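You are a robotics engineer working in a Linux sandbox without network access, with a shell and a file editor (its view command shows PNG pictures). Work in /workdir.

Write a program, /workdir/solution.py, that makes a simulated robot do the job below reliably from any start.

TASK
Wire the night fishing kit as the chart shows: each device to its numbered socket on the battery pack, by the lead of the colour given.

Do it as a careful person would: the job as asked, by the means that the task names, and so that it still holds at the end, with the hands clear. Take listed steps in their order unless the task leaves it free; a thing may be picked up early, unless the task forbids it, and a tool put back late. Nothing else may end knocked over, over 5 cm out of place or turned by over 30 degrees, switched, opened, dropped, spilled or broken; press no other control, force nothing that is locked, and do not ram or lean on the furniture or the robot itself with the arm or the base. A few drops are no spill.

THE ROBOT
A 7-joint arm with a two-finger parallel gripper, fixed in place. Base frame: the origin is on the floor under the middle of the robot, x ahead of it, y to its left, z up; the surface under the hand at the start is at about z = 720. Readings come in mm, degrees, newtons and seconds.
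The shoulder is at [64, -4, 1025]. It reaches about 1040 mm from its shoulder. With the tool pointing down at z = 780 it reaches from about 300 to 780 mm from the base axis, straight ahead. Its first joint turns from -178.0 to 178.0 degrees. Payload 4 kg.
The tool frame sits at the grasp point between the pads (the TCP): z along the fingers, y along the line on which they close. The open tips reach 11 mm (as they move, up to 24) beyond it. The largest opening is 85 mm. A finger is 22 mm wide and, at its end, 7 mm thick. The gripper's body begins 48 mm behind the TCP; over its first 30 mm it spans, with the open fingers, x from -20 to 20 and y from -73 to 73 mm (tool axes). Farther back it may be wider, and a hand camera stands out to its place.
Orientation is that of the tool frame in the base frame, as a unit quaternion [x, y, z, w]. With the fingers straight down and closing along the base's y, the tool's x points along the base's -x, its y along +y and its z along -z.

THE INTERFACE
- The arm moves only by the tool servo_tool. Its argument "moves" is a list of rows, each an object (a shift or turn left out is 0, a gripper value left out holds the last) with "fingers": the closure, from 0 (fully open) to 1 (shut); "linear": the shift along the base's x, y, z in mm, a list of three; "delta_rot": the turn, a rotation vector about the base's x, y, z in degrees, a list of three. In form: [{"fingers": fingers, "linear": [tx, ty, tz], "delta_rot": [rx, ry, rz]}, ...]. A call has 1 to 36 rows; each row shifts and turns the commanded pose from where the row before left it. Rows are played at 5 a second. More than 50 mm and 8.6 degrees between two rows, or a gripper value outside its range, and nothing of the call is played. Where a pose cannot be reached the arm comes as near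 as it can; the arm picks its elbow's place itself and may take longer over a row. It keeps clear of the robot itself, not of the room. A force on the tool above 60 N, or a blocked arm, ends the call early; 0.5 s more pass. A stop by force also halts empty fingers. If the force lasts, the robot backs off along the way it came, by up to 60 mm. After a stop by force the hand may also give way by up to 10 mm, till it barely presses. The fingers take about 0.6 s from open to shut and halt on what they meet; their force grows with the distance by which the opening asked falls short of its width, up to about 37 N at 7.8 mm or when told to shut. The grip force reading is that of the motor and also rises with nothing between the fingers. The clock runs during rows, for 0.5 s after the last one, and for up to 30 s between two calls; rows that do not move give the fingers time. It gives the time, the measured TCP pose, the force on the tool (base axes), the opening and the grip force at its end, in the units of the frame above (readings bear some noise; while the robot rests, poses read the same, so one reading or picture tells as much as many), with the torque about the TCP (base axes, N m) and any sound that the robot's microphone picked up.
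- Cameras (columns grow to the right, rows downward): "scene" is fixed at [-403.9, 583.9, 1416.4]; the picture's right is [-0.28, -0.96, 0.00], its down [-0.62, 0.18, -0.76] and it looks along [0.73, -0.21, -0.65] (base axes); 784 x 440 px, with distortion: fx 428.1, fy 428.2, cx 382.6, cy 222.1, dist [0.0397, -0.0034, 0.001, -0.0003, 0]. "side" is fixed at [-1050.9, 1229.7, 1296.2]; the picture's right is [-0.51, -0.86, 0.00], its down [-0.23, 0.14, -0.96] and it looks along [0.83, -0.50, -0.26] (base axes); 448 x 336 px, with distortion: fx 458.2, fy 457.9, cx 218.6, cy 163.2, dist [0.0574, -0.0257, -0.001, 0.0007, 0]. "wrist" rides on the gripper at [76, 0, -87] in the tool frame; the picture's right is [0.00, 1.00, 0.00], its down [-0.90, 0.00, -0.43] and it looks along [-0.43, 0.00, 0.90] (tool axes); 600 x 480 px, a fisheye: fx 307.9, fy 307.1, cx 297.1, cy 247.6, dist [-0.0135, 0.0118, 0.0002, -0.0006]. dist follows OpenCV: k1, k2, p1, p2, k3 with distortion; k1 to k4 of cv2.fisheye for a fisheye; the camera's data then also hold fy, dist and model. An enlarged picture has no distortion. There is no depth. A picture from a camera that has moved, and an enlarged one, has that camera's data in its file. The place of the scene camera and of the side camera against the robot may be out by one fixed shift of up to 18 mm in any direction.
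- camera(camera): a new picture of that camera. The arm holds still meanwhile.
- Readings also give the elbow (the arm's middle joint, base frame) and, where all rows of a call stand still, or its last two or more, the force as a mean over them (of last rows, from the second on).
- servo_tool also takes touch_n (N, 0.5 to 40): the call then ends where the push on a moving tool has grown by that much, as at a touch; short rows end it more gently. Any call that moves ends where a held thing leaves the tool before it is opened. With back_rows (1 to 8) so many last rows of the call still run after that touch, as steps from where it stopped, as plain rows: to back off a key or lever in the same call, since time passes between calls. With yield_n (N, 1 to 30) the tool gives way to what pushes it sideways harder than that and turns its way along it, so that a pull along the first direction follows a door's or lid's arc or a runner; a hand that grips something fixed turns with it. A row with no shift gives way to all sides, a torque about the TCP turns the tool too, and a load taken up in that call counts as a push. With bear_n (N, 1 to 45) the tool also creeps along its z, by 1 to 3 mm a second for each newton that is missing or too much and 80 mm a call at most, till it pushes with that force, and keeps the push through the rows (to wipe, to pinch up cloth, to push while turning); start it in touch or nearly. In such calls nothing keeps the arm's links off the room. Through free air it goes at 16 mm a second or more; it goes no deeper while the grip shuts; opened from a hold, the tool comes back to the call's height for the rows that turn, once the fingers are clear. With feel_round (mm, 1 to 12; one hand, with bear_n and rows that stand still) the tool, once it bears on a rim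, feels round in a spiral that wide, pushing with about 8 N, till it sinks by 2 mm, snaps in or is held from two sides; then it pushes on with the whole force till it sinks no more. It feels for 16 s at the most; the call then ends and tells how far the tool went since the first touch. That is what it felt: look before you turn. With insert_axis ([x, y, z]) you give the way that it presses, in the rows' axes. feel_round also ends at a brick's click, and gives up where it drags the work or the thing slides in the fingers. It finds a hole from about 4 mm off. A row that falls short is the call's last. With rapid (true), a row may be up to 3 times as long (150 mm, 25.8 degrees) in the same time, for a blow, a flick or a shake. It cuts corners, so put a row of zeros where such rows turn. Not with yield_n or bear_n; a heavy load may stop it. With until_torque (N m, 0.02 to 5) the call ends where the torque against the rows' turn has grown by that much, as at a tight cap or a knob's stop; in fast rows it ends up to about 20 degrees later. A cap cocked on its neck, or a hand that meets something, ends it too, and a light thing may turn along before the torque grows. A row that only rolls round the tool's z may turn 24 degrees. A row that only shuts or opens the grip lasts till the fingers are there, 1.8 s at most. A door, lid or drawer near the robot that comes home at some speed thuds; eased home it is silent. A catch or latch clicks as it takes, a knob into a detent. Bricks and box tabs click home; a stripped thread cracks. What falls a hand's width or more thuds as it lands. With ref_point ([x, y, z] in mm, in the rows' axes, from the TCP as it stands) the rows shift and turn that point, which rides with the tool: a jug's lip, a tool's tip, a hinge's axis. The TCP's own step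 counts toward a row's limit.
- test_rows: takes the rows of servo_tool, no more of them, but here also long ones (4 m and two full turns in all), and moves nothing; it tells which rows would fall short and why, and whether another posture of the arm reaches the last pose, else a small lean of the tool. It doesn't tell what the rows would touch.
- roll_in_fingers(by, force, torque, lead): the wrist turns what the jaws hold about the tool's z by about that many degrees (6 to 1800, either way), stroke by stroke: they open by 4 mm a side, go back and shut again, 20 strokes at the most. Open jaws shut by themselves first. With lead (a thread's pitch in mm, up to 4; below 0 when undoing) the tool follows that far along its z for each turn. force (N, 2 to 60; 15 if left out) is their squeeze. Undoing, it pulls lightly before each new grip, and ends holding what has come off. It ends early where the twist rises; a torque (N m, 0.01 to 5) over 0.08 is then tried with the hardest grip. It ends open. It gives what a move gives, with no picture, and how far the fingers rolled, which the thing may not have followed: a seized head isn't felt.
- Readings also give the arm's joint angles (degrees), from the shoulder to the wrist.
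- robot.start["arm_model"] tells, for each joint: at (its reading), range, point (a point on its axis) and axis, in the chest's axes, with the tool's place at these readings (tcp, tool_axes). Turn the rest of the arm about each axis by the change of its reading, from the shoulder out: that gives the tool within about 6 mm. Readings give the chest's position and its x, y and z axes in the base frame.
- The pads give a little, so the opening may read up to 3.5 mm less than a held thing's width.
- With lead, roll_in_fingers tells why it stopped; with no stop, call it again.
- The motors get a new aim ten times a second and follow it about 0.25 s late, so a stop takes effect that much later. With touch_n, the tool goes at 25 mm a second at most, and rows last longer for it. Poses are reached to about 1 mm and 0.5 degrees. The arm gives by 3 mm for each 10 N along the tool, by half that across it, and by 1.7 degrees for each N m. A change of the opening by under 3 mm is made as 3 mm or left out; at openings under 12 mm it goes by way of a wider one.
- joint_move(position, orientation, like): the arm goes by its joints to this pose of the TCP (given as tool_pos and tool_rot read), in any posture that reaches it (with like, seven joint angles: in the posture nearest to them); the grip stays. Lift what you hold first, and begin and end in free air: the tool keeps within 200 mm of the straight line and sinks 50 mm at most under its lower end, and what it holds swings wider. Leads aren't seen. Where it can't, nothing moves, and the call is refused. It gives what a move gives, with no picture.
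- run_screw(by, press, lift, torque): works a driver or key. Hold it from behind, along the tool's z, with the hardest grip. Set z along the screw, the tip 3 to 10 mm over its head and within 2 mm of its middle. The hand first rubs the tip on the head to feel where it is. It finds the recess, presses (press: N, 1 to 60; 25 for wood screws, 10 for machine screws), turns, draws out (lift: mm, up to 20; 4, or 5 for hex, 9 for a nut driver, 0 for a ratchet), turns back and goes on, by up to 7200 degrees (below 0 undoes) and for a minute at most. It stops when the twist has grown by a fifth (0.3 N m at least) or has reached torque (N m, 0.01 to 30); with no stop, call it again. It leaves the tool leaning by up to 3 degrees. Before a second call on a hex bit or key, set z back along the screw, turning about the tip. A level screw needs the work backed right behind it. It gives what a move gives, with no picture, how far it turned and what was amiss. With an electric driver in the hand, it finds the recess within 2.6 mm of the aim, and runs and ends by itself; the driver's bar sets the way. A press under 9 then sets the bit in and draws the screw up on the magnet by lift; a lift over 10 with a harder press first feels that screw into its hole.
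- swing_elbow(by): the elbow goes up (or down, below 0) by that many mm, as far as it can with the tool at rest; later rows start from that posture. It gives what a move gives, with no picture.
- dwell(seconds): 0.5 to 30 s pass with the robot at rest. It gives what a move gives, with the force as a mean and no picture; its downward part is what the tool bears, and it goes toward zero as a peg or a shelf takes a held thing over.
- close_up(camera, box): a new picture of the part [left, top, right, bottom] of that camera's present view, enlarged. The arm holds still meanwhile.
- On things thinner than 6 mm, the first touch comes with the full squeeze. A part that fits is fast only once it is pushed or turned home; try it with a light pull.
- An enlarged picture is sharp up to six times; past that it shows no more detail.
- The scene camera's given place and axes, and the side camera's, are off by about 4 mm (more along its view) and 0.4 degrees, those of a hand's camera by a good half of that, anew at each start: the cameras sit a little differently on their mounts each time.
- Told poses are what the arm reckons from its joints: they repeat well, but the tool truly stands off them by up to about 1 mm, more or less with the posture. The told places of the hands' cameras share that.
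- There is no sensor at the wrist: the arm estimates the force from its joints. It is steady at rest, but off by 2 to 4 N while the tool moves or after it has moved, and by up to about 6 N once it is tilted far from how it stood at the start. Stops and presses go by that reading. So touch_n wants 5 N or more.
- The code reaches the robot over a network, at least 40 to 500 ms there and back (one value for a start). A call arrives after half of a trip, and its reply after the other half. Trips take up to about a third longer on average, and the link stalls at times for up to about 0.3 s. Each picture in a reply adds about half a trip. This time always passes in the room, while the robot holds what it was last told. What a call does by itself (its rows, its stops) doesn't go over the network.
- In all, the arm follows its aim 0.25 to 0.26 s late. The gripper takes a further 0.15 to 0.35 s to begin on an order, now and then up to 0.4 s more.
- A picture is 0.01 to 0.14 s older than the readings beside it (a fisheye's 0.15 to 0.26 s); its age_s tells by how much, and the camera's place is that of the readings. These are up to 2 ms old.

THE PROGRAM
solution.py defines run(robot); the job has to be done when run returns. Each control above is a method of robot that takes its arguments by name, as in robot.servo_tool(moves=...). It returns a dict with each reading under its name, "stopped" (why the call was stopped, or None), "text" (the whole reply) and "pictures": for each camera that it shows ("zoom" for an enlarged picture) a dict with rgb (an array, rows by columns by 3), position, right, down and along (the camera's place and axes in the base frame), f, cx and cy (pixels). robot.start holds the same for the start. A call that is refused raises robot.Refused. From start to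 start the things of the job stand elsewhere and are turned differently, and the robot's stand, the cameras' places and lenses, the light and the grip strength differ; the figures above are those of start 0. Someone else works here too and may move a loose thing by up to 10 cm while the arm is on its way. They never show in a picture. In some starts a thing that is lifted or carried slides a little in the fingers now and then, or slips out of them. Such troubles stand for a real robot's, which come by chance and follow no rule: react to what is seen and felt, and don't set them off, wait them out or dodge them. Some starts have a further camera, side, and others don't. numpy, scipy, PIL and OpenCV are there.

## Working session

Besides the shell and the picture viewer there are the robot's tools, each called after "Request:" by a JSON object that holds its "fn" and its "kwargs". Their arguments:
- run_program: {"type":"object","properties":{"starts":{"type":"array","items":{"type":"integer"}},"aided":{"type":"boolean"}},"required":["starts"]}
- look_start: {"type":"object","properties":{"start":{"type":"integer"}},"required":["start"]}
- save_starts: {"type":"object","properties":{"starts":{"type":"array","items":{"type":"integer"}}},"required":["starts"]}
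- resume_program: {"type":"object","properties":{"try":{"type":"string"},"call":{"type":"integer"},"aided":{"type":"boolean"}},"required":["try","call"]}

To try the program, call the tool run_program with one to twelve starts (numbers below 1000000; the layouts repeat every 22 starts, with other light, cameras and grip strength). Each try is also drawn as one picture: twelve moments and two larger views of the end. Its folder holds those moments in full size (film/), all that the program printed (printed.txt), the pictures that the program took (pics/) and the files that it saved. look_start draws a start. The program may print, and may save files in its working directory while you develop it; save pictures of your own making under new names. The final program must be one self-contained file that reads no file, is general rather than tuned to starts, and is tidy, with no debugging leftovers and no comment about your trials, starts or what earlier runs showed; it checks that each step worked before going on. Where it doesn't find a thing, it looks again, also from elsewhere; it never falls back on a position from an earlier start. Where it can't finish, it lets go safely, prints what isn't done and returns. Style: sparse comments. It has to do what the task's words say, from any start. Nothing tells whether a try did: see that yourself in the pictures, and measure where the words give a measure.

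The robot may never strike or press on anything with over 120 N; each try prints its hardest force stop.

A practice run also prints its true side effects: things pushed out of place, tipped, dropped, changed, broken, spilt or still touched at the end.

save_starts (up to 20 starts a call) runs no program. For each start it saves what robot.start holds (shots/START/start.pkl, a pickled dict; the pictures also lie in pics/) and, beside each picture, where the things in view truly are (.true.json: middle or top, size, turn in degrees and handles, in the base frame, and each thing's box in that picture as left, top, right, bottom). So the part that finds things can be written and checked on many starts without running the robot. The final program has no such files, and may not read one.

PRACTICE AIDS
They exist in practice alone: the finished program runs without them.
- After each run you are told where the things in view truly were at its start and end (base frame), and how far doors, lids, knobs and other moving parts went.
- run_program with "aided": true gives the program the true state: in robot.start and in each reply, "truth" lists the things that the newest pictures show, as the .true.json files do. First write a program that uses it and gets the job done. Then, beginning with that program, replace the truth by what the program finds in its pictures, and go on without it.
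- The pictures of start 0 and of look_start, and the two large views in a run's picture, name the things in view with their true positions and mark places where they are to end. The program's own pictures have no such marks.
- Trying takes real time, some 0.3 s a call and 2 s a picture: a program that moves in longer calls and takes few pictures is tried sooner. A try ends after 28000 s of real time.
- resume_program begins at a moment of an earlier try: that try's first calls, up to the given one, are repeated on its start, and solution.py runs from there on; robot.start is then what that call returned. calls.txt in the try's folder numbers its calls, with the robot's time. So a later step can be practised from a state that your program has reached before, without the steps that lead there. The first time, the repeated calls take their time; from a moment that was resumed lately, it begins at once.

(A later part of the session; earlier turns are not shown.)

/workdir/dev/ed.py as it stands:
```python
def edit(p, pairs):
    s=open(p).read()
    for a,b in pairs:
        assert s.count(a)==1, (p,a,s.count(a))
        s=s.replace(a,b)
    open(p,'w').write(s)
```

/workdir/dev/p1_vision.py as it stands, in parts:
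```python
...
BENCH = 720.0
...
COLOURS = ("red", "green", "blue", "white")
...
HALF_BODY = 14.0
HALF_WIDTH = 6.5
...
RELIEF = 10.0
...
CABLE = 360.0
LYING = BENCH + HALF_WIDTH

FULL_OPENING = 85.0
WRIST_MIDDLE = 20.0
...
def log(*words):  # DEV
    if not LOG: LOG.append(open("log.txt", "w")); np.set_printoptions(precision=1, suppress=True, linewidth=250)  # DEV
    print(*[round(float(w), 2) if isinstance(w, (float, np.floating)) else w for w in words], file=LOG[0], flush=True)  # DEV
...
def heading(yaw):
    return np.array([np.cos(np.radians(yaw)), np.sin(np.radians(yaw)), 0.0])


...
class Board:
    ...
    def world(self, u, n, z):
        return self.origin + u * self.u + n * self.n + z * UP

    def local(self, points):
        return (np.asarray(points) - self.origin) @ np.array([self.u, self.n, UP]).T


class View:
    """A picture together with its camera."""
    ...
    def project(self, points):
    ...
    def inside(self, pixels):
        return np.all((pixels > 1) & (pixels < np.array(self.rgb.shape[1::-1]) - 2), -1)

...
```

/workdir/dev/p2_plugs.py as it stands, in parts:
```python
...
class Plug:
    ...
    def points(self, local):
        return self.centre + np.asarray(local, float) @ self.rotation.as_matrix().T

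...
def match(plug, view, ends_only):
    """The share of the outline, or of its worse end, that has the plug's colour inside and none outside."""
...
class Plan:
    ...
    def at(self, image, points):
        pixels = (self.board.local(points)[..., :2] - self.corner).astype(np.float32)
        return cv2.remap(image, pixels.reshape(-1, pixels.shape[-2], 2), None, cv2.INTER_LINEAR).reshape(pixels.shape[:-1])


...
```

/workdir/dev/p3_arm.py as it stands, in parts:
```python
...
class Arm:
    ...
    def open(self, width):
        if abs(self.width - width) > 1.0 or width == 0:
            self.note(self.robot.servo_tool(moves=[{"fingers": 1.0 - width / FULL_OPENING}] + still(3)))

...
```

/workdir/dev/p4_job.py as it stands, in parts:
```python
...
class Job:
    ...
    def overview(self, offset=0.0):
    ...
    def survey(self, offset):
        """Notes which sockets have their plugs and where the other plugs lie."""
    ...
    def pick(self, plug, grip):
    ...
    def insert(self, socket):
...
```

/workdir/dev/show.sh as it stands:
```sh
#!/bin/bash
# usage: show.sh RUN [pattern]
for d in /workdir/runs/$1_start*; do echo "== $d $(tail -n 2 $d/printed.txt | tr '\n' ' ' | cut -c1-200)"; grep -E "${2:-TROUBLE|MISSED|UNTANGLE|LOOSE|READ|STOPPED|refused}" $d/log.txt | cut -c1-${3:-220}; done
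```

```bash
cd /workdir; cat dev/p2_plugs.py dev/p3_arm.py
```

```text
from p1_vision import *


@dataclass
class Plug:
    """The middle of a plug's body; the rotation's x points to its tip and its z is up."""
    colour: str
    centre: np.ndarray
    rotation: Rotation
    quality: float = 0.0

    @property
    def axis(self):
        return self.rotation.as_matrix()[:, 0]

    @property
    def yaw(self):
        return yaw_of(self.axis)

    @property
    def pitch(self):
        return np.degrees(np.arcsin(self.axis[2]))

    def points(self, local):
        return self.centre + np.asarray(local, float) @ self.rotation.as_matrix().T

    def local(self, points):
        return (np.asarray(points) - self.centre) @ self.rotation.as_matrix()

    def nudged(self, step):
        return Plug(self.colour, self.points(step[:3]), self.rotation * Rotation.from_rotvec(step[3:], degrees=True))


def level_plug(colour, centre, yaw):
    return Plug(colour, np.array(centre, float), Rotation.from_euler("z", yaw, degrees=True))


def square_to(direction):
    return unit(np.stack([direction[..., 1], -direction[..., 0]], -1))


def outline(plug, view, ends_only=False):
    """The plug's rim in a view: points in its own frame, outward normals, pixels from there to the rim, scale."""
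    scale = view.pixels_per_mm(plug.centre)
    corners = np.array(list(itertools.product((-1, 1), repeat=3))) * (
        np.array([HALF_BODY, HALF_WIDTH, HALF_WIDTH]) - ROUNDING)
    pixels = view.project(plug.points(corners)).astype(np.float32)
    ring = cv2.convexHull(pixels, returnPoints=False)[:, 0]
    outward = square_to(pixels[np.roll(ring, -1)] - pixels[ring])
    root, end = view.project(plug.points([[-HALF_BODY, 0, 0], [-HALF_BODY - RELIEF, 0, 0]]))
    back, side = unit(end - root), square_to(end - root)
    body = []
    for i, j, normal, following in zip(ring, np.roll(ring, -1), outward, np.roll(outward, -1, 0)):
        count = int(np.linalg.norm(pixels[j] - pixels[i]) / scale)
        body += [(corners[i] + (k + 0.5) / count * (corners[j] - corners[i]), normal) for k in range(count)]
        count = int(4 * np.linalg.norm(following - normal))
        body += [(corners[j], unit(normal + (k + 0.5) / count * (following - normal))) for k in range(count)]
    local, normals = (np.array(column) for column in zip(*body))
    spots = (view.project(plug.points(local)) - root) / scale + ROUNDING * normals
    relief = np.interp(spots @ back, [0, np.linalg.norm(end - root) / scale], RELIEF_RADII)
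    shown = (abs(spots @ side) > relief + 0.9) | (spots @ back < -3)
    if ends_only:
        shown &= abs(normals @ back) > 0.4
    rim = [(point, normal, ROUNDING) for point, normal in zip(local[shown], normals[shown])]
    for t, sign in itertools.product(np.linspace(0.15, 0.9, 7), (-1, 1)):
        radius = np.interp(t, [0, 1], RELIEF_RADII)
        spot = root + t * (end - root) + sign * side * radius * scale
        if cv2.pointPolygonTest(pixels[ring], tuple(spot), True) < -(ROUNDING + 1) * scale:
            rim.append(([-HALF_BODY - t * RELIEF, 0, 0], sign * side, radius))
    local, normals, radii = (np.array(column) for column in zip(*rim))
    return local, normals, radii * scale, scale


def find_edges(view, image, pixels, normals, scale, reach):
    """How far out along each normal the image falls off, in mm, and how clearly."""
    steps = np.arange(-reach - 1, reach + 1.01, 0.2)
    profile = view.pick(image, pixels[:, None] + scale * steps[:, None] * normals[:, None])
    mean = cv2.blur(profile, (5, 1))
    fall, steps = mean[:, :-6] - mean[:, 6:], steps[3:-3]
    best = (fall * np.exp(-0.5 * (steps / reach) ** 2))[:, 1:-1].argmax(1) + 1
    before, at, after = (fall[np.arange(len(fall)), best + k] for k in (-1, 0, 1))
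    return steps[best] + 0.2 * vertex(before, at, after), ramp(at, 0.15, 0.6) * view.inside(pixels)


def solve(slopes, misses, weights, prior, drift, tolerance):
    """A robust least-squares step; prior is the spread expected about a start that lies drift behind."""
    step = np.zeros(len(prior))
    stiffness = np.diag(1.0 / np.square(prior))
    for bound in np.array([4, 2, 1, 1]) * tolerance:
        trust = weights / (1 + ((misses - slopes @ step) / bound) ** 2) ** 2
        step = np.linalg.solve(slopes.T @ (trust[:, None] * slopes) + stiffness,
                               slopes.T @ (trust * misses) - stiffness @ drift)
    return step


def fit_plug(plug, views, spread, reaches=(5, 3, 2, 1.5, 1), ends_only=False):
    """Draws the plug's outline onto its colour's edges; spread is in mm and degrees, in its own axes."""
    drift = np.zeros(6)
    for reach in reaches:
        slopes, misses, weights = [], [], []
        for view in views:
            local, normals, radii, scale = outline(plug, view, ends_only)
            pixels = view.project(plug.points(local))
            miss, weight = find_edges(view, view.map(plug.colour), pixels + normals * radii[:, None],
                                      normals, scale, reach)
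            moved = [view.project(plug.nudged(step).points(local)) - pixels for step in np.eye(6)]
            slopes.append(np.einsum("kpi,pi->pk", moved, normals) / scale)
            misses.append(miss)
            weights.append(weight)
        step = solve(np.vstack(slopes), np.hstack(misses), np.hstack(weights), spread, drift, 0.4 * reach)
        plug, drift = plug.nudged(step), drift + step
    plug.quality = min(match(plug, view, ends_only) for view in views)
    return plug


def match(plug, view, ends_only):
    """The share of the outline, or of its worse end, that has the plug's colour inside and none outside."""
    local, normals, radii, scale = outline(plug, view, ends_only)
    rim = view.project(plug.points(local)) + normals * radii[:, None]
    margin = max(0.9 * scale, 1.4) * normals
    inner, outer = view.pick(view.map(plug.colour), np.array([rim - margin, rim + margin]))
    agrees, front = ramp(inner - outer, 0.2, 0.6), local[:, 0] > 0
    return float(min(agrees[front].mean(), agrees[~front].mean()) if ends_only else agrees.mean())


class Plan:
    """The bench from above in the board's frame, 1 mm a pixel, each spot from the view most over it."""

    def __init__(self, views, board, us, ns):
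        self.board, self.corner = board, np.array([us[0], ns[0]])
        self.points = grid(board.world(0, 0, LYING), board.u, board.n, np.arange(*us), np.arange(*ns))
        pixels = [view.project(self.points) for view in views]
        away = [np.linalg.norm(self.points - v.position, axis=-1) + 1e4 * ~v.inside(p) for v, p in zip(views, pixels)]
        nearest = np.argmin(away, 0)
        self.maps = {kind: np.choose(nearest, [v.pick(v.map(kind), p) for v, p in zip(views, pixels)])
                     for kind in COLOURS + ("bench",)}
        bare = cv2.morphologyEx((self.maps["bench"] > 0.5).astype(np.uint8), cv2.MORPH_OPEN, np.ones((5, 5)))
        self.bench = cv2.morphologyEx(bare, cv2.MORPH_CLOSE, cv2.getStructuringElement(cv2.MORPH_ELLIPSE, (39, 39)))

    def at(self, image, points):
        pixels = (self.board.local(points)[..., :2] - self.corner).astype(np.float32)
        return cv2.remap(image, pixels.reshape(-1, pixels.shape[-2], 2), None, cv2.INTER_LINEAR).reshape(pixels.shape[:-1])


def find_plugs(plan, views, colour):
    """The plugs of one colour that lie on the bench, the clearest first."""
    x, y = np.meshgrid(*[np.arange(-22.0, 23.0)] * 2)
    angles, scores = np.arange(0, 180, 15), []
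    for angle in np.radians(angles):
        along, across = abs(x * np.cos(angle) + y * np.sin(angle)), abs(y * np.cos(angle) - x * np.sin(angle))
        body = (along < 13) & (across > 2.4) & (across < 5.6)
        beside = (along < 16) & (across > 10.5) & (across < 13.5)
        scores.append(cv2.filter2D(plan.maps[colour], -1, (body / body.sum() - beside / beside.sum()).astype(np.float32)))
    fits = []
    for row, col in peaks(np.max(scores, 0) * plan.bench, 0.5, 14, most=6):
        centre = plan.points[row, col]
        yaw = plan.board.yaw - 90 + angles[np.argmax([score[row, col] for score in scores])]
        view = min(views, key=lambda v: np.linalg.norm(v.position - centre))
        ways = [fit_plug(level_plug(colour, centre, yaw + turn), [view], [6, 6, 0.3, 1, 1, 20]) for turn in (0, 180)]
        fits.append(max(ways, key=lambda way: way.quality + tail_cue(way, view)))
    plugs = []
    for plug in sorted(fits, key=lambda fit: -fit.quality):
        u, n, _ = plan.board.local(plug.centre)
        on_board = abs(u) < BOARD_LENGTH / 2 and n > -BOARD_LIP
        if plug.quality > 0.5 and not on_board and not any(np.all(abs(other.local(plug.centre)[:2]) < [26, 10]) for other in plugs):
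            plugs.append(plug)
    return plugs


def tail_cue(plug, view):
    """From -1 to 1: how much more of its colour lies behind the plug than ahead of it."""
    line = grid(plug.centre, plug.rotation.apply([0, 1, 0]), plug.axis, np.arange(-3, 4), np.arange(-36, 37))
    colour = view.sample(view.map(plug.colour), line).max(1)
    return colour[:18].mean() - colour[-18:].mean()


def camera_shift(view, position, rotation):
    """How far the hand's camera sits off its told place, in tool axes, from the outline of the open rubber pads."""
    points, normals = [], []
    for (start, end), sign in itertools.product(PAD_EDGES, (-1, 1)):
        a, b = position + rotation.apply(np.array([start, end]) * [1, sign, 1])
        for t in np.linspace(0, 1, 12):
            points.append(a + t * (b - a))
            normals.append(-sign * square_to(view.project(b) - view.project(a)))
    points, normals = np.array(points), np.array(normals)
    scale = view.pixels_per_mm(points.mean(0))
    rubber = ramp(view.grey / np.exp(view.tint[1][2]), 0.65, 0.2).astype(np.float32)
    shift = np.zeros(3)
    for reach in (8, 6, 4, 2, 1, 1):
        pixels = view.project(points - rotation.apply(shift))
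        miss, weight = find_edges(view, rubber, pixels, normals, scale, reach)
        moved = [view.project(points - rotation.apply(shift + step)) - pixels for step in np.eye(3)]
        slopes = np.einsum("kpi,pi->pk", moved, normals) / scale
        shift += solve(slopes, miss, weight, [5, 5, 5], shift, 0.4 * reach)
    log("pads", np.round(miss.reshape(6, 12).mean(1) * 10, 1))  # DEV
    return shift, np.mean(weight * (abs(miss) < 0.6))
from p2_plugs import *


def tool_frame(yaw, tilt):
    """Fingers down and leaning towards yaw by tilt, with the camera behind them."""
    ahead, t = heading(yaw), np.radians(tilt)
    z = ahead * np.sin(t) - UP * np.cos(t)
    x = -ahead * np.cos(t) - UP * np.sin(t)
    return Rotation.from_matrix(np.column_stack([x, np.cross(z, x), z]))


def still(count):
    return [{"linear": [0.0, 0.0, 0.0]}] * count


class Arm:
    def __init__(self, robot):
        self.robot = robot
        self.facing = 0.0
        self.note(robot.start)
        self.lens, self.lens_turn = View(robot.start["pictures"]["wrist"]), self.rotation
        self.mount = self.local(self.lens.position)
        model = robot.start["arm_model"]
        shoulder, elbow, wrist = np.array(model["point"])[[1, 3, 5]]
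        upper, fore = np.linalg.norm(elbow - shoulder), np.linalg.norm(wrist - elbow)
        self.upright = upper * np.sin(np.radians(LEAST_LEAN)), upper * np.cos(np.radians(LEAST_LEAN)), fore
        self.span = np.sqrt(upper ** 2 + fore ** 2 + 2 * upper * fore * np.cos(np.radians(ELBOW_RANGE)))
        self.shoulder = robot.start["chest position"] + shoulder @ np.array(robot.start["chest axes"])
        self.hand = np.linalg.norm(wrist - model["tcp"])

    def note(self, reply):
        self.position = np.array(reply["tool_pos"], float)
        self.rotation = Rotation.from_quat(reply["tool_rot"])
        self.width = reply["width"]
        self.joints = reply["joint angles"]
        self.reply = reply  # DEV
        print(reply["t"], self.position.round(), round(self.yaw), round(self.tilt), self.joints, reply["elbow"], reply["ft_force"], file=open("joints.txt", "a"))  # DEV
        return reply

    def local(self, points):
        return self.rotation.inv().apply(points - self.position)

    def world(self, points):
        return self.position + self.rotation.apply(points)

    def unwound(self, yaw):
        """That yaw, counted within the one turn that the wrist can make."""
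        return self.facing + WRIST_MIDDLE + wrap(yaw - self.facing - WRIST_MIDDLE)

    @property
    def yaw(self):
        return self.unwound(yaw_of(self.rotation.apply([0, 1, 0])) - 90)

    @property
    def tilt(self):
        z = self.rotation.apply([0, 0, 1])
        return np.degrees(np.arctan2(z @ heading(self.yaw), -z[2]))

    def in_reach(self, position, frame):
        """The nearest place at that height where the arm can hold the tool so, its upper arm leaning forwards."""
        wrist = position - frame.apply([0, 0, self.hand]) - self.shoulder
        level = wrist * [1, 1, 0]
        nearest, farthest = np.sqrt(np.maximum(self.span ** 2 - wrist[2] ** 2, 0))
        out, up, fore = self.upright
        nearest = max(nearest, out + np.sqrt(max(fore ** 2 - (wrist[2] - up) ** 2, 0)))
        return position + unit(level) * np.clip(np.linalg.norm(level), nearest, farthest) - level

    def rows(self, position, yaw, tilt, step):
        start_yaw, start_tilt, yaw = self.yaw, self.tilt, self.unwound(yaw)
        count = int(max(np.linalg.norm(position - self.position) / step,
                        np.hypot(yaw - start_yaw, tilt - start_tilt) / 6.0)) + 1
        rows, place, frame = [], self.position, self.rotation
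        for t in np.arange(1, count + 1) / count:
            next_frame = tool_frame(start_yaw + t * (yaw - start_yaw), start_tilt + t * (tilt - start_tilt))
            shift = self.in_reach(self.position + t * (position - self.position), next_frame) - place
            shift *= min(1.0, 48.0 / (np.linalg.norm(shift) + 1e-9))
            rows.append({"linear": shift.tolist(), "delta_rot": (next_frame * frame.inv()).as_rotvec(degrees=True).tolist()})
            place, frame = place + shift, next_frame
        return rows

    def move(self, position, yaw=None, tilt=None, step=35.0, touch=None, within=8.0):
        """Goes in a straight line, as far as the reach allows. Tells whether it got there unhindered."""
        yaw, tilt = self.yaw if yaw is None else yaw, self.tilt if tilt is None else tilt
        position = self.in_reach(position, tool_frame(yaw, tilt))
        guard = {"touch_n": touch} if touch else {}
        for _ in range(3):
            rows = self.rows(position, yaw, tilt, step) + still(2)
            for first in range(0, len(rows), 36):
                reply = self.note(self.robot.servo_tool(moves=rows[first:first + 36], **guard))
                if reply["stopped"]:
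                    log("  STOPPED", reply["stopped"], "short by", position - self.position, "force", reply["ft_force"])  # DEV
                    return False
            off = np.linalg.norm(position - self.position)
            turned = np.degrees((self.rotation * tool_frame(yaw, tilt).inv()).magnitude())
            if off < within and turned < 0.5 + within / 2:
                return True
        log("  FELL SHORT", position - self.position, turned, reply["joint angles"], [l for l in reply["text"].split("\n") if "short" in l])  # DEV
        return off < within + 1.5 and turned < 2 + within / 2

    def go(self, position, yaw=None, tilt=None, **how):
        if not self.move(position, yaw, tilt, **how):
            raise Trouble("the hand did not get to its place")

    def open(self, width):
        if abs(self.width - width) > 1.0 or width == 0:
            self.note(self.robot.servo_tool(moves=[{"fingers": 1.0 - width / FULL_OPENING}] + still(3)))

    def shut(self):
        self.open(0)

    def view(self, picture):
        return View({**picture, "position": self.world(self.mount)})

    def look(self):
        return self.view(self.robot.camera(camera="wrist")["pictures"]["wrist"])

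    def zoom(self, points):
        """An enlarged picture from the hand that takes in these points."""
        lens = self.lens
        pixels = lens.project(lens.position + self.lens_turn.apply(self.local(points) - self.mount))
        size = np.array(lens.rgb.shape[1::-1])
        half = np.clip(np.ptp(pixels, axis=0).max() / 2, 50, size.min() / 2)
        middle = np.clip((pixels.min(0) + pixels.max(0)) / 2, half, size - half)
        box = [int(v) for v in np.hstack([middle - half, middle + half])]
        return self.view(self.robot.close_up(camera="wrist", box=box)["pictures"]["zoom"])

    def zoom_at(self, point, radius):
        return self.zoom(point + radius * np.vstack([np.eye(3), -np.eye(3)]))
```

```bash
cd /workdir; bash dev/show.sh 017 'TROUBLE|MISSED|UNTANGLE|SURVEY|MOVE' 230 2>&1 | awk '/start48/{f=1} /start57/{f=0} f' | head -70; ls runs | tail -20
```

```text
== /workdir/runs/017_start48 Not done (the red lead cannot be got hold of): an end of these leads is still loose: red. t 752.8 {'red': 13, 'green': 0, 'blue': 0, 'white': 0} 
SURVEY t 47.2 {'g': '--', 'b': '--', 'w': '--', 'r': '--'} ['g(-234,-55,-10,q1.00)', 'g(-376,-30,-8,q0.96)', 'b(-27,-95,-8,q1.00)', 'b(-170,-76,-6,q0.99)', 'w(176,-70,-3,q1.00)', 'w(33,-63,-1,q0.99)', 'r(147,-164,-9,q0.99)', 'r(28
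MOVE white [ 33.1 -63.2 726.5] -> [ 24.6  -0.  770.7]
SURVEY t 99.3 {'g': '--', 'b': '--', 'w': 'X-', 'r': '--'} ['g(-233,-55,-10,q1.00)', 'g(-376,-30,-8,q0.99)', 'b(-170,-76,-6,q1.00)', 'b(-27,-96,-8,q1.00)', 'w(177,-71,-0,q1.00)', 'r(146,-163,-11,q0.99)', 'r(289,-190,-11,q0.98)']
MOVE blue [-27.5 -95.6 726.5] -> [-19.2   0.  771. ]
SURVEY t 160.8 {'g': '--', 'b': 'X-', 'w': 'X-', 'r': '--'} ['g(-233,-54,-10,q1.00)', 'g(-376,-30,-8,q0.98)', 'b(-169,-76,2,q1.00)', 'w(177,-71,1,q1.00)', 'r(146,-164,-11,q0.97)', 'r(289,-190,-10,q0.96)']
MOVE white [176.7 -70.7 726.5] -> [277.9  -0.  771. ]
SURVEY t 215.9 {'g': '--', 'b': 'X-', 'w': 'XX', 'r': '--'} ['g(-233,-54,-10,q1.00)', 'g(-376,-30,-8,q0.97)', 'b(-169,-76,1,q1.00)', 'r(212,-103,-31,q1.00)', 'r(289,-190,-10,q0.98)']
MOVE green [-233.1  -54.4  726.5] -> [167.7   0.  770.8]
SURVEY t 294.9 {'g': '-X', 'b': 'X-', 'w': 'XX', 'r': '--'} ['g(-137,-180,77,q0.98)', 'b(-167,-74,24,q1.00)', 'r(212,-103,-31,q1.00)', 'r(288,-190,-10,q0.97)']
MOVE blue [-166.8  -74.1  726.5] -> [-277.9   -0.   771. ]
SURVEY t 361.8 {'g': '-X', 'b': 'XX', 'w': 'XX', 'r': '--'} ['g(-129,-179,86,q0.94)', 'r(212,-103,-31,q1.00)', 'r(289,-190,-10,q0.97)']
MOVE green [-129.3 -178.6  726.5] -> [-63.1  -0.  770.8]
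SURVEY t 422.2 {'g': 'XX', 'b': 'XX', 'w': 'XX', 'r': '--'} ['r(212,-103,-31,q1.00)', 'r(289,-190,-11,q0.98)']
MOVE red [ 288.8 -190.1  726.5] -> [ 68.6  -0.  771. ]
SURVEY t 487.4 {'g': 'XX', 'b': 'XX', 'w': 'XX', 'r': 'X-'} ['r(196,-98,-59,q1.00)']
TROUBLE the red lead cannot be got hold of
SURVEY t 496.7 {'g': 'XX', 'b': 'XX', 'w': 'XX', 'r': 'X-'} ['r(196,-98,-58,q1.00)']
TROUBLE the red lead cannot be got hold of
SURVEY t 505.9 {'g': 'XX', 'b': 'XX', 'w': 'XX', 'r': 'X-'} ['r(197,-98,-59,q1.00)']
TROUBLE the red lead cannot be got hold of
SURVEY t 515.1 {'g': 'XX', 'b': 'XX', 'w': 'XX', 'r': 'X-'} ['r(197,-98,-59,q1.00)']
TROUBLE the red lead cannot be got hold of
SURVEY t 524.6 {'g': 'XX', 'b': 'XX', 'w': 'XX', 'r': 'X-'} ['r(196,-98,-59,q1.00)']
TROUBLE the red lead cannot be got hold of
SURVEY t 533.9 {'g': 'XX', 'b': 'XX', 'w': 'XX', 'r': 'X-'} ['r(197,-98,-59,q1.00)']
TROUBLE the red lead cannot be got hold of
SURVEY t 543.5 {'g': 'XX', 'b': 'XX', 'w': 'XX', 'r': 'X-'} ['r(197,-98,-59,q1.00)']
TROUBLE the red lead cannot be got hold of
SURVEY t 553.5 {'g': 'XX', 'b': 'XX', 'w': 'XX', 'r': 'X-'} ['r(196,-98,-59,q1.00)']
UNTANGLE red hidden False [  55.  -191.   744.6] -52.02 -> [ -54.6 -181.8  744.6]
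SURVEY t 593.4 {'g': 'XX', 'b': 'XX', 'w': 'XX', 'r': 'X-'} ['r(114,-120,-92,q0.86)']
UNTANGLE red hidden False [ -26.  -157.   744.6] 7.54 -> [-125.5 -203.8  744.6]
SURVEY t 630.5 {'g': 'XX', 'b': 'XX', 'w': 'XX', 'r': '--'} ['r(71,-89,-43,q1.00)', 'r(-132,-141,99,q0.94)']
UNTANGLE red hidden False [ -11.  -181.   744.6] -25.3 -> [  88.8 -227.2  744.6]
SURVEY t 668.7 {'g': 'XX', 'b': 'XX', 'w': 'XX', 'r': '--'} ['r(98,-105,3,q1.00)', 'r(-34,-161,83,q0.98)']
MOVE red [ -33.9 -161.1  726.5] -> [-165.5    0.   771. ]
SURVEY t 729.9 {'g': 'XX', 'b': 'XX', 'w': 'XX', 'r': '-X'} ['r(108,-115,-59,q1.00)']
TROUBLE the red lead cannot be got hold of
SURVEY t 739.1 {'g': 'XX', 'b': 'XX', 'w': 'XX', 'r': '-X'} ['r(106,-117,-59,q1.00)']
TROUBLE the red lead cannot be got hold of
SURVEY t 748.9 {'g': 'XX', 'b': 'XX', 'w': 'XX', 'r': '-X'} ['r(108,-115,-58,q1.00)']
TROUBLE the red lead cannot be got hold of
010_start5
010_start7
011_start1
011_start11
012_start1
013_start1
014_start7
014_start9
015_start13
015_start16
015_start18
015_start2
015_start4
015_start7
016_start26
016_start35
017_start27
017_start38
017_start48
017_start57
```

```bash
cd /workdir; cat dev/pics.py dev/mont.py; python3 dev/pics.py runs/017_start48 38 48; python3 dev/pics.py runs/017_start48 208 217;  python3 dev/pics.py runs/017_start48 480 488; ls runs/017_start48 | head -20
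```

```text
import sys,glob,os
# usage: pics.py rundir t0 t1 -> picture files taken between those times
d,t0,t1=sys.argv[1],float(sys.argv[2]),float(sys.argv[3])
calls=[l.split() for l in open(d+'/calls.txt') if 'camera' in l or 'close_up' in l]
files=sorted(f for f in glob.glob(d+'/pics/*.png') if not os.path.basename(f).startswith('000'))
files.sort(key=lambda f:int(os.path.basename(f).split('_')[0]))
print(' '.join(f for c,f in zip(calls,files) if t0<=float(c[1])<=t1))
import sys,cv2,glob,numpy as np,os
def mont(fs,out,cols=5,w=380):
    T=[]
    for f in fs:
        im=cv2.imread(f); s=min(w/im.shape[1],w*.8/im.shape[0]); im=cv2.resize(im,None,fx=s,fy=s,interpolation=cv2.INTER_AREA)
        t=np.zeros((int(w*.8)+1,w+1,3),np.uint8); t[:im.shape[0],:im.shape[1]]=im
        cv2.putText(t,os.path.basename(f)[:-4],(4,16),0,.5,(0,255,255),1); T.append(t)
    while len(T)%cols: T.append(T[0]*0)
    cv2.imwrite(out,np.vstack([np.hstack(T[i:i+cols]) for i in range(0,len(T),cols)]))
if __name__=='__main__':
    mont(sys.argv[4:],sys.argv[1],int(sys.argv[2]),int(sys.argv[3]))
runs/017_start48/pics/027_zoom.png runs/017_start48/pics/029_wrist.png runs/017_start48/pics/032_wrist.png runs/017_start48/pics/034_wrist.png
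runs/017_start48/pics/148_wrist.png runs/017_start48/pics/150_wrist.png runs/017_start48/pics/153_wrist.png
runs/017_start48/pics/299_wrist.png runs/017_start48/pics/301_wrist.png runs/017_start48/pics/304_wrist.png
calls.txt
film
film.png
hold01.jpg
hold02.jpg
hold03.jpg
hold04.jpg
hold05.jpg
hold06.jpg
hold07.jpg
hold08.jpg
hold09.jpg
hold10.jpg
hold11.jpg
hold12.jpg
hold13.jpg
hold14.jpg
hold15.jpg
hold16.jpg
hold17.jpg
```

```bash
cd /workdir; P=runs/017_start48/pics; python3 dev/mont.py v/m.png 3 600 $P/029_wrist.png $P/032_wrist.png $P/034_wrist.png $P/148_wrist.png $P/150_wrist.png $P/153_wrist.png $P/299_wrist.png $P/301_wrist.png $P/304_wrist.png
```

```text
(no output)
```

View /workdir/v/m.png

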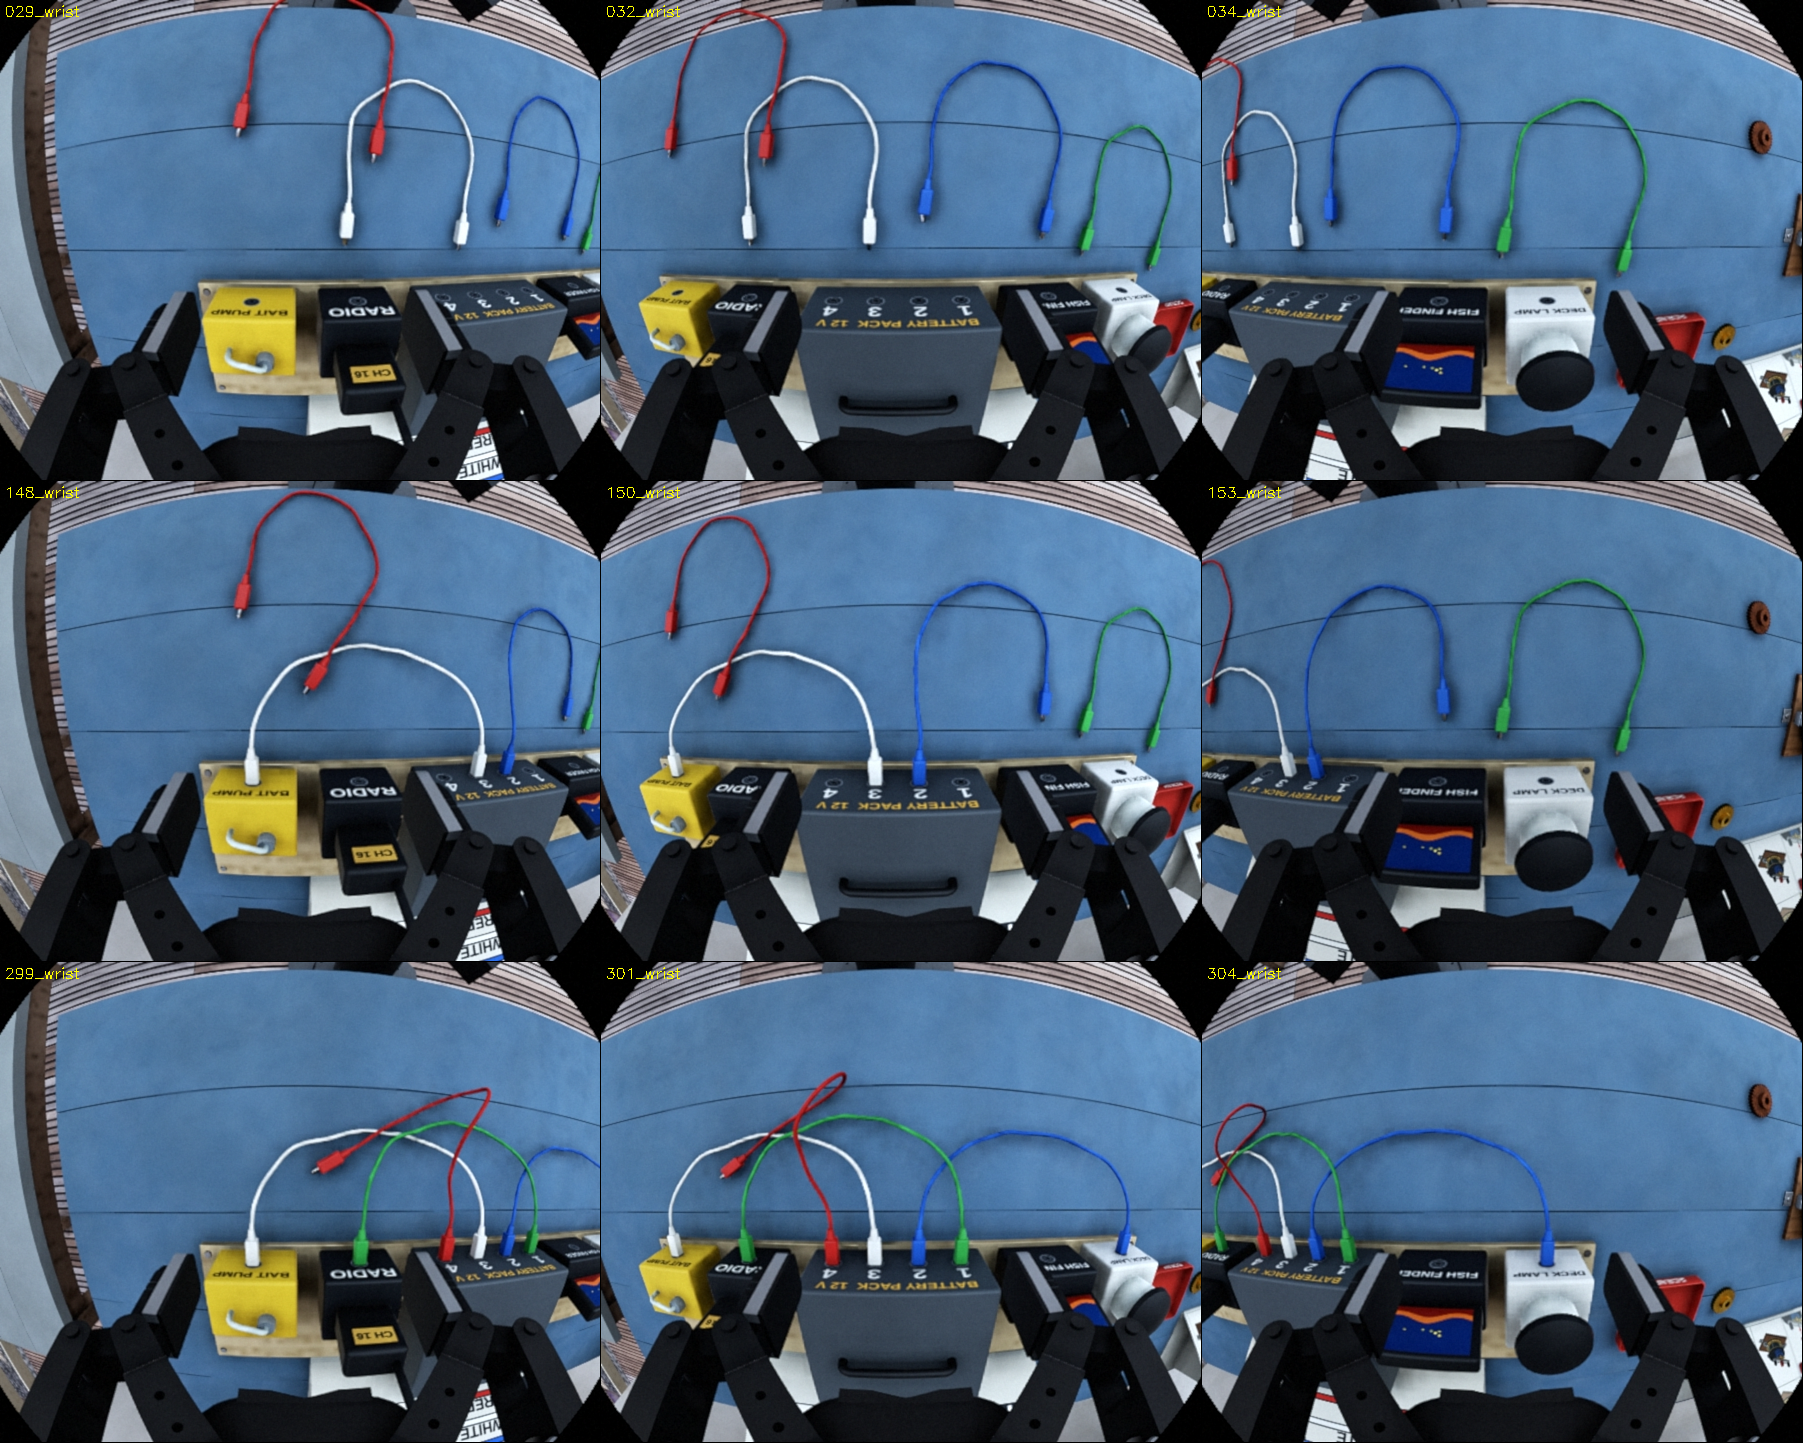

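```bash
cd /workdir; ls dev; grep -h "^board" runs/017_start48/log.txt; cat runs/017_start48/pics/029_wrist.json | head -c 700; echo; sed -n 110,200p dev/p1_vision.py; cat dev/build.py dev/ed.py; ls shots | head -30
```

```text
build.py
ed.py
geo.py
mont.py
p1_vision.py
p2_plugs.py
p3_arm.py
p4_job.py
pics.py
show.sh
t1.py
t10.py
t11.py
t12.py
t13.py
t14.py
t2.py
t3.py
t4.py
t5.py
t6.py
t7.py
t8.py
t9.py
x1.py
x2.py
x3.py
x4.py
board [415.9 460.8   0. ] 44.82 {'green': [-63, 168], 'blue': [-19, -278], 'white': [25, 278], 'red': [69, -165]}
{"position": [471.6, 192.4, 1051.1], "right": [-0.7077, 0.7065, 0.003], "down": [0.674, 0.6738, 0.3028], "along": [0.2119, 0.2163, -0.953], "f": 307.9, "cx": 297.1, "cy": 247.6, "fy": 307.1, "dist": [-0.0135, 0.0118, 0.0002, -0.0006], "model": "fisheye", "age_s": 0.199}
    return np.clip(0.5 * (before - after) / np.minimum(before - 2 * at + after, -1e-9), -0.5, 0.5)


@dataclass
class Board:
    origin: np.ndarray
    yaw: float

    @cached_property
    def n(self):
        return heading(self.yaw)

    @cached_property
    def u(self):
        return heading(self.yaw - 90.0)

    def world(self, u, n, z):
        return self.origin + u * self.u + n * self.n + z * UP

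    def local(self, points):
        return (np.asarray(points) - self.origin) @ np.array([self.u, self.n, UP]).T


class View:
    """A picture together with its camera."""

    def __init__(self, picture, shift=0.0):
        self.rgb = np.asarray(picture["rgb"], np.float32)
        self.position = np.asarray(picture["position"], float) + shift
        self.axes = np.array([picture["right"], picture["down"], picture["along"]], float)
        self.focal = np.array([picture["f"], picture.get("fy", picture["f"])])
        self.centre = np.array([picture["cx"], picture["cy"]])
        self.dist = picture.get("dist")
        self.fisheye = self.dist is not None and picture.get("model") == "fisheye"
        self.maps = {}

    def project(self, points):
        x, y, z = np.moveaxis((np.asarray(points) - self.position) @ self.axes.T, -1, 0)
        k = self.dist
        if self.fisheye:
            r = np.hypot(x, y) + 1e-9
            t = np.arctan2(r, z)
            scale = t * np.polyval([k[3], k[2], k[1], k[0], 1.0], t * t) / r
            x, y = x * scale, y * scale
        else:
            x, y = x / np.maximum(z, 1.0), y / np.maximum(z, 1.0)
            if k is not None:
                rr = np.minimum(x * x + y * y, 4.0)
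                scale = np.polyval([k[4], k[1], k[0], 1.0], rr)
                x, y = (x * scale + 2 * k[2] * x * y + k[3] * (rr + 2 * x * x),
                        y * scale + 2 * k[3] * x * y + k[2] * (rr + 2 * y * y))
        return np.clip(np.stack([x, y], -1) * self.focal + self.centre, -9999, 9999)

    def pixels_per_mm(self, point):
        ends = self.project([point, point + unit(np.cross(point - self.position, self.axes[1]))])
        return np.linalg.norm(ends[1] - ends[0])

    def inside(self, pixels):
        return np.all((pixels > 1) & (pixels < np.array(self.rgb.shape[1::-1]) - 2), -1)

    def pick(self, image, pixels):
        return cv2.remap(image, pixels.astype(np.float32), None, cv2.INTER_LINEAR)

    def sample(self, image, points):
        return self.pick(image, self.project(points))

    @cached_property
    def grey(self):
        return self.rgb.mean(-1)

    @cached_property
    def tint(self):
        """Warmth, greenness and brightness in logs, and the same for the blue bench."""
        log = np.log(self.rgb + 8.0)
        tint = np.stack([log[..., 0] - log[..., 2],
                         log[..., 1] - (log[..., 0] + log[..., 2]) / 2, log.mean(-1)], -1)
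        few = tint[::3, ::3].reshape(-1, 3)
        bluish = few[(few[:, 0] < -0.45) & (few[:, 0] > -1.05) & (abs(few[:, 1]) < 0.2) & (few[:, 2] > 4.0)]
        if len(bluish) < 0.05 * len(few):
            return tint, BENCH_TINT
        return tint, np.median(bluish[bluish[:, 2] >= np.percentile(bluish[:, 2], 40)], 0)

    def map(self, kind):
        """How much each pixel looks like a lead's colour, the bench or wood, from 0 to 1."""
        if kind not in self.maps:
            tint, bench = self.tint
            warm, green, bright = np.moveaxis(tint - bench, -1, 0)
            if kind in PRIMARIES:
                channel, low, high = PRIMARIES[kind]
                others = np.delete(self.rgb, channel, -1).max(-1)
                m = ramp(np.log((self.rgb[..., channel] + 8) / (others + 8)), low, high)
import sys,re
final='final' in sys.argv
last=[a for a in sys.argv[1:] if a.endswith('.py')] or ['dev/p4_job.py']
text=''
for f in ['dev/p1_vision.py','dev/p2_plugs.py','dev/p3_arm.py']+last:
    s=open(f).read(); s=re.sub(r'^from p\d_\w+ import \*\n','',s)
    text+=s
if final: text=''.join(l for l in text.splitlines(True) if not l.rstrip().endswith('# DEV'))
text=re.sub(r'\n{4,}','\n\n\n',text)
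open('solution.py','w').write(text); compile(text,'solution.py','exec'); print(len(text.splitlines()),'lines')
def edit(p, pairs):
    s=open(p).read()
    for a,b in pairs:
        assert s.count(a)==1, (p,a,s.count(a))
        s=s.replace(a,b)
    open(p,'w').write(s)
0
1
10
11
12
13
14
15
16
17
18
19
2
20
21
22
23
3
4
5
6
7
8
9
```

```bash
cd /workdir; cat > /tmp/e1.py <<'EOF'
import sys; sys.path.insert(0,'dev')
from ed import edit
edit('dev/p2_plugs.py',[("""reshape(pixels.shape[:-1])

""","""reshape(pixels.shape[:-1])

    def foreign(self, colour):
        return np.max([self.maps[c] for c in COLOURS if c != colour], 0)

    def follow(self, plug):
        \"\"\"The run of a plug's cable from its tail, as far as it can be made out, and where others cover it.\"\"\"
        own = cv2.GaussianBlur(self.maps[plug.colour], (0, 0), 1.0)
        reach, turns = np.arange(2.0, 24.0), np.arange(-36, 37, 3)
        weights = np.exp(-reach / 9) / np.exp(-reach / 9).sum()
        path, yaw = [plug.points([-HALF_BODY - RELIEF + 2, 0, 0])], plug.yaw + 180
        while len(path) * PACE < CABLE - 60:
            rays = path[-1] + np.array([np.outer(reach, heading(yaw + turn)) for turn in turns])
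            score = self.at(own, rays) @ weights - 0.002 * abs(turns)
            if score.max() < 0.12:
                break
            yaw += turns[score.argmax()]
            path.append(path[-1] + PACE * heading(yaw))
        path = np.array(path)
        return path, self.at(self.foreign(plug.colour) - self.maps[plug.colour], path) > 0.2

""")])
edit('dev/p1_vision.py',[("LYING = BENCH + HALF_WIDTH\n","LYING = BENCH + HALF_WIDTH\nPACE = 2.0\n")])
EOF
python3 /tmp/e1.py
cat > dev/off.py <<'EOF'
# offline replay of surveys
import sys,json,glob,os,re,ast,pickle
sys.path.insert(0,'/workdir/dev')
os.chdir('/tmp')
from p4_job import *
def load(f):
    d=json.load(open(f[:-4]+'.json')); d['rgb']=cv2.imread(f)[:,:,::-1]; return View(d)
def surveys(d):
    d='/workdir/runs/'+d
    calls=[l.split() for l in open(d+'/calls.txt') if 'camera' in l or 'close_up' in l]
    files=sorted((f for f in glob.glob(d+'/pics/*.png') if not os.path.basename(f).startswith('000')),key=lambda f:int(os.path.basename(f).split('_')[0]))
    T=[(float(c[1]),f) for c,f in zip(calls,files) if f.endswith('wrist.png')]
    L=open(d+'/log.txt').read().splitlines()
    b=[l for l in L if l.startswith('board')][-1]
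    m=re.match(r'board \[(.*?)\] (\S+) (.*)',b)
    board=Board(np.array(m[1].split(),float),float(m[2])); S=ast.literal_eval(m[3])
    st=int(d.split('start')[-1])%22
    start=pickle.load(open(f'/workdir/shots/{st}/start.pkl','rb'))
    class R: pass
    R.start=start
    for l in L:
        if l.startswith('SURVEY'):
            t=float(l.split()[2]); fs=[f for tt,f in T if tt<=t+1.0][-3:]
            job=Job(R); job.board=board; job.arm.facing=board.yaw
            job.sockets={c:[board.world(u,0,771) for u in v] for c,v in S.items()}
            job.overview=lambda offset=0,fs=fs:[load(f) for f in fs]
            job.views=job.overview()
            job.survey(0)
            yield t,job
def picture(job):
    plan=job.plan; views=job.views
    px=[v.project(plan.points) for v in views]
    away=[np.linalg.norm(plan.points-v.position,axis=-1)+1e4*~v.inside(p) for v,p in zip(views,px)]
    near=np.argmin(away,0)
    im=np.choose(near[...,None],[v.pick(v.rgb,p) for v,p in zip(views,px)])
    return np.ascontiguousarray(im[:,:,::-1].astype(np.uint8))
def px(job,p): return tuple(int(round(v)) for v in job.board.local(p)[:2]-job.plan.corner)
EOF
cat > dev/t15.py <<'EOF'
from off import *
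out=[]
for d in sys.argv[1].split(','):
  for t,job in surveys(d):
    if not job.loose: continue
    if len(sys.argv)>2 and not any(abs(t-float(x))<2 for x in sys.argv[2].split(',')): continue
    im=picture(job)
    for p in job.loose:
        path,cov=job.plan.follow(p)
        for q,c in zip(path[::2],cov[::2]): cv2.circle(im,px(job,q),0,(0,0,0),-1)
        for q in path[cov]: cv2.circle(im,px(job,q),4,(0,255,255),1)
        cv2.putText(im,str(int(len(path)*PACE)),px(job,p.centre+8*job.board.u),0,.4,(255,255,255),1)
    im=np.ascontiguousarray(im[70:,170:1070]); cv2.putText(im,f'{d} {t}',(4,14),0,.5,(0,255,255),1); out.append(im)
out=out[:12]
if len(out)%2: out.append(out[0]*0)
cv2.imwrite('/workdir/v/m.png',np.vstack([np.hstack(out[i:i+2]) for i in range(0,len(out),2)]))
EOF
cd dev && python3 t15.py 017_start48 47,160,216,295,422,487,593,630,668,730
```

```text
(no output)
```

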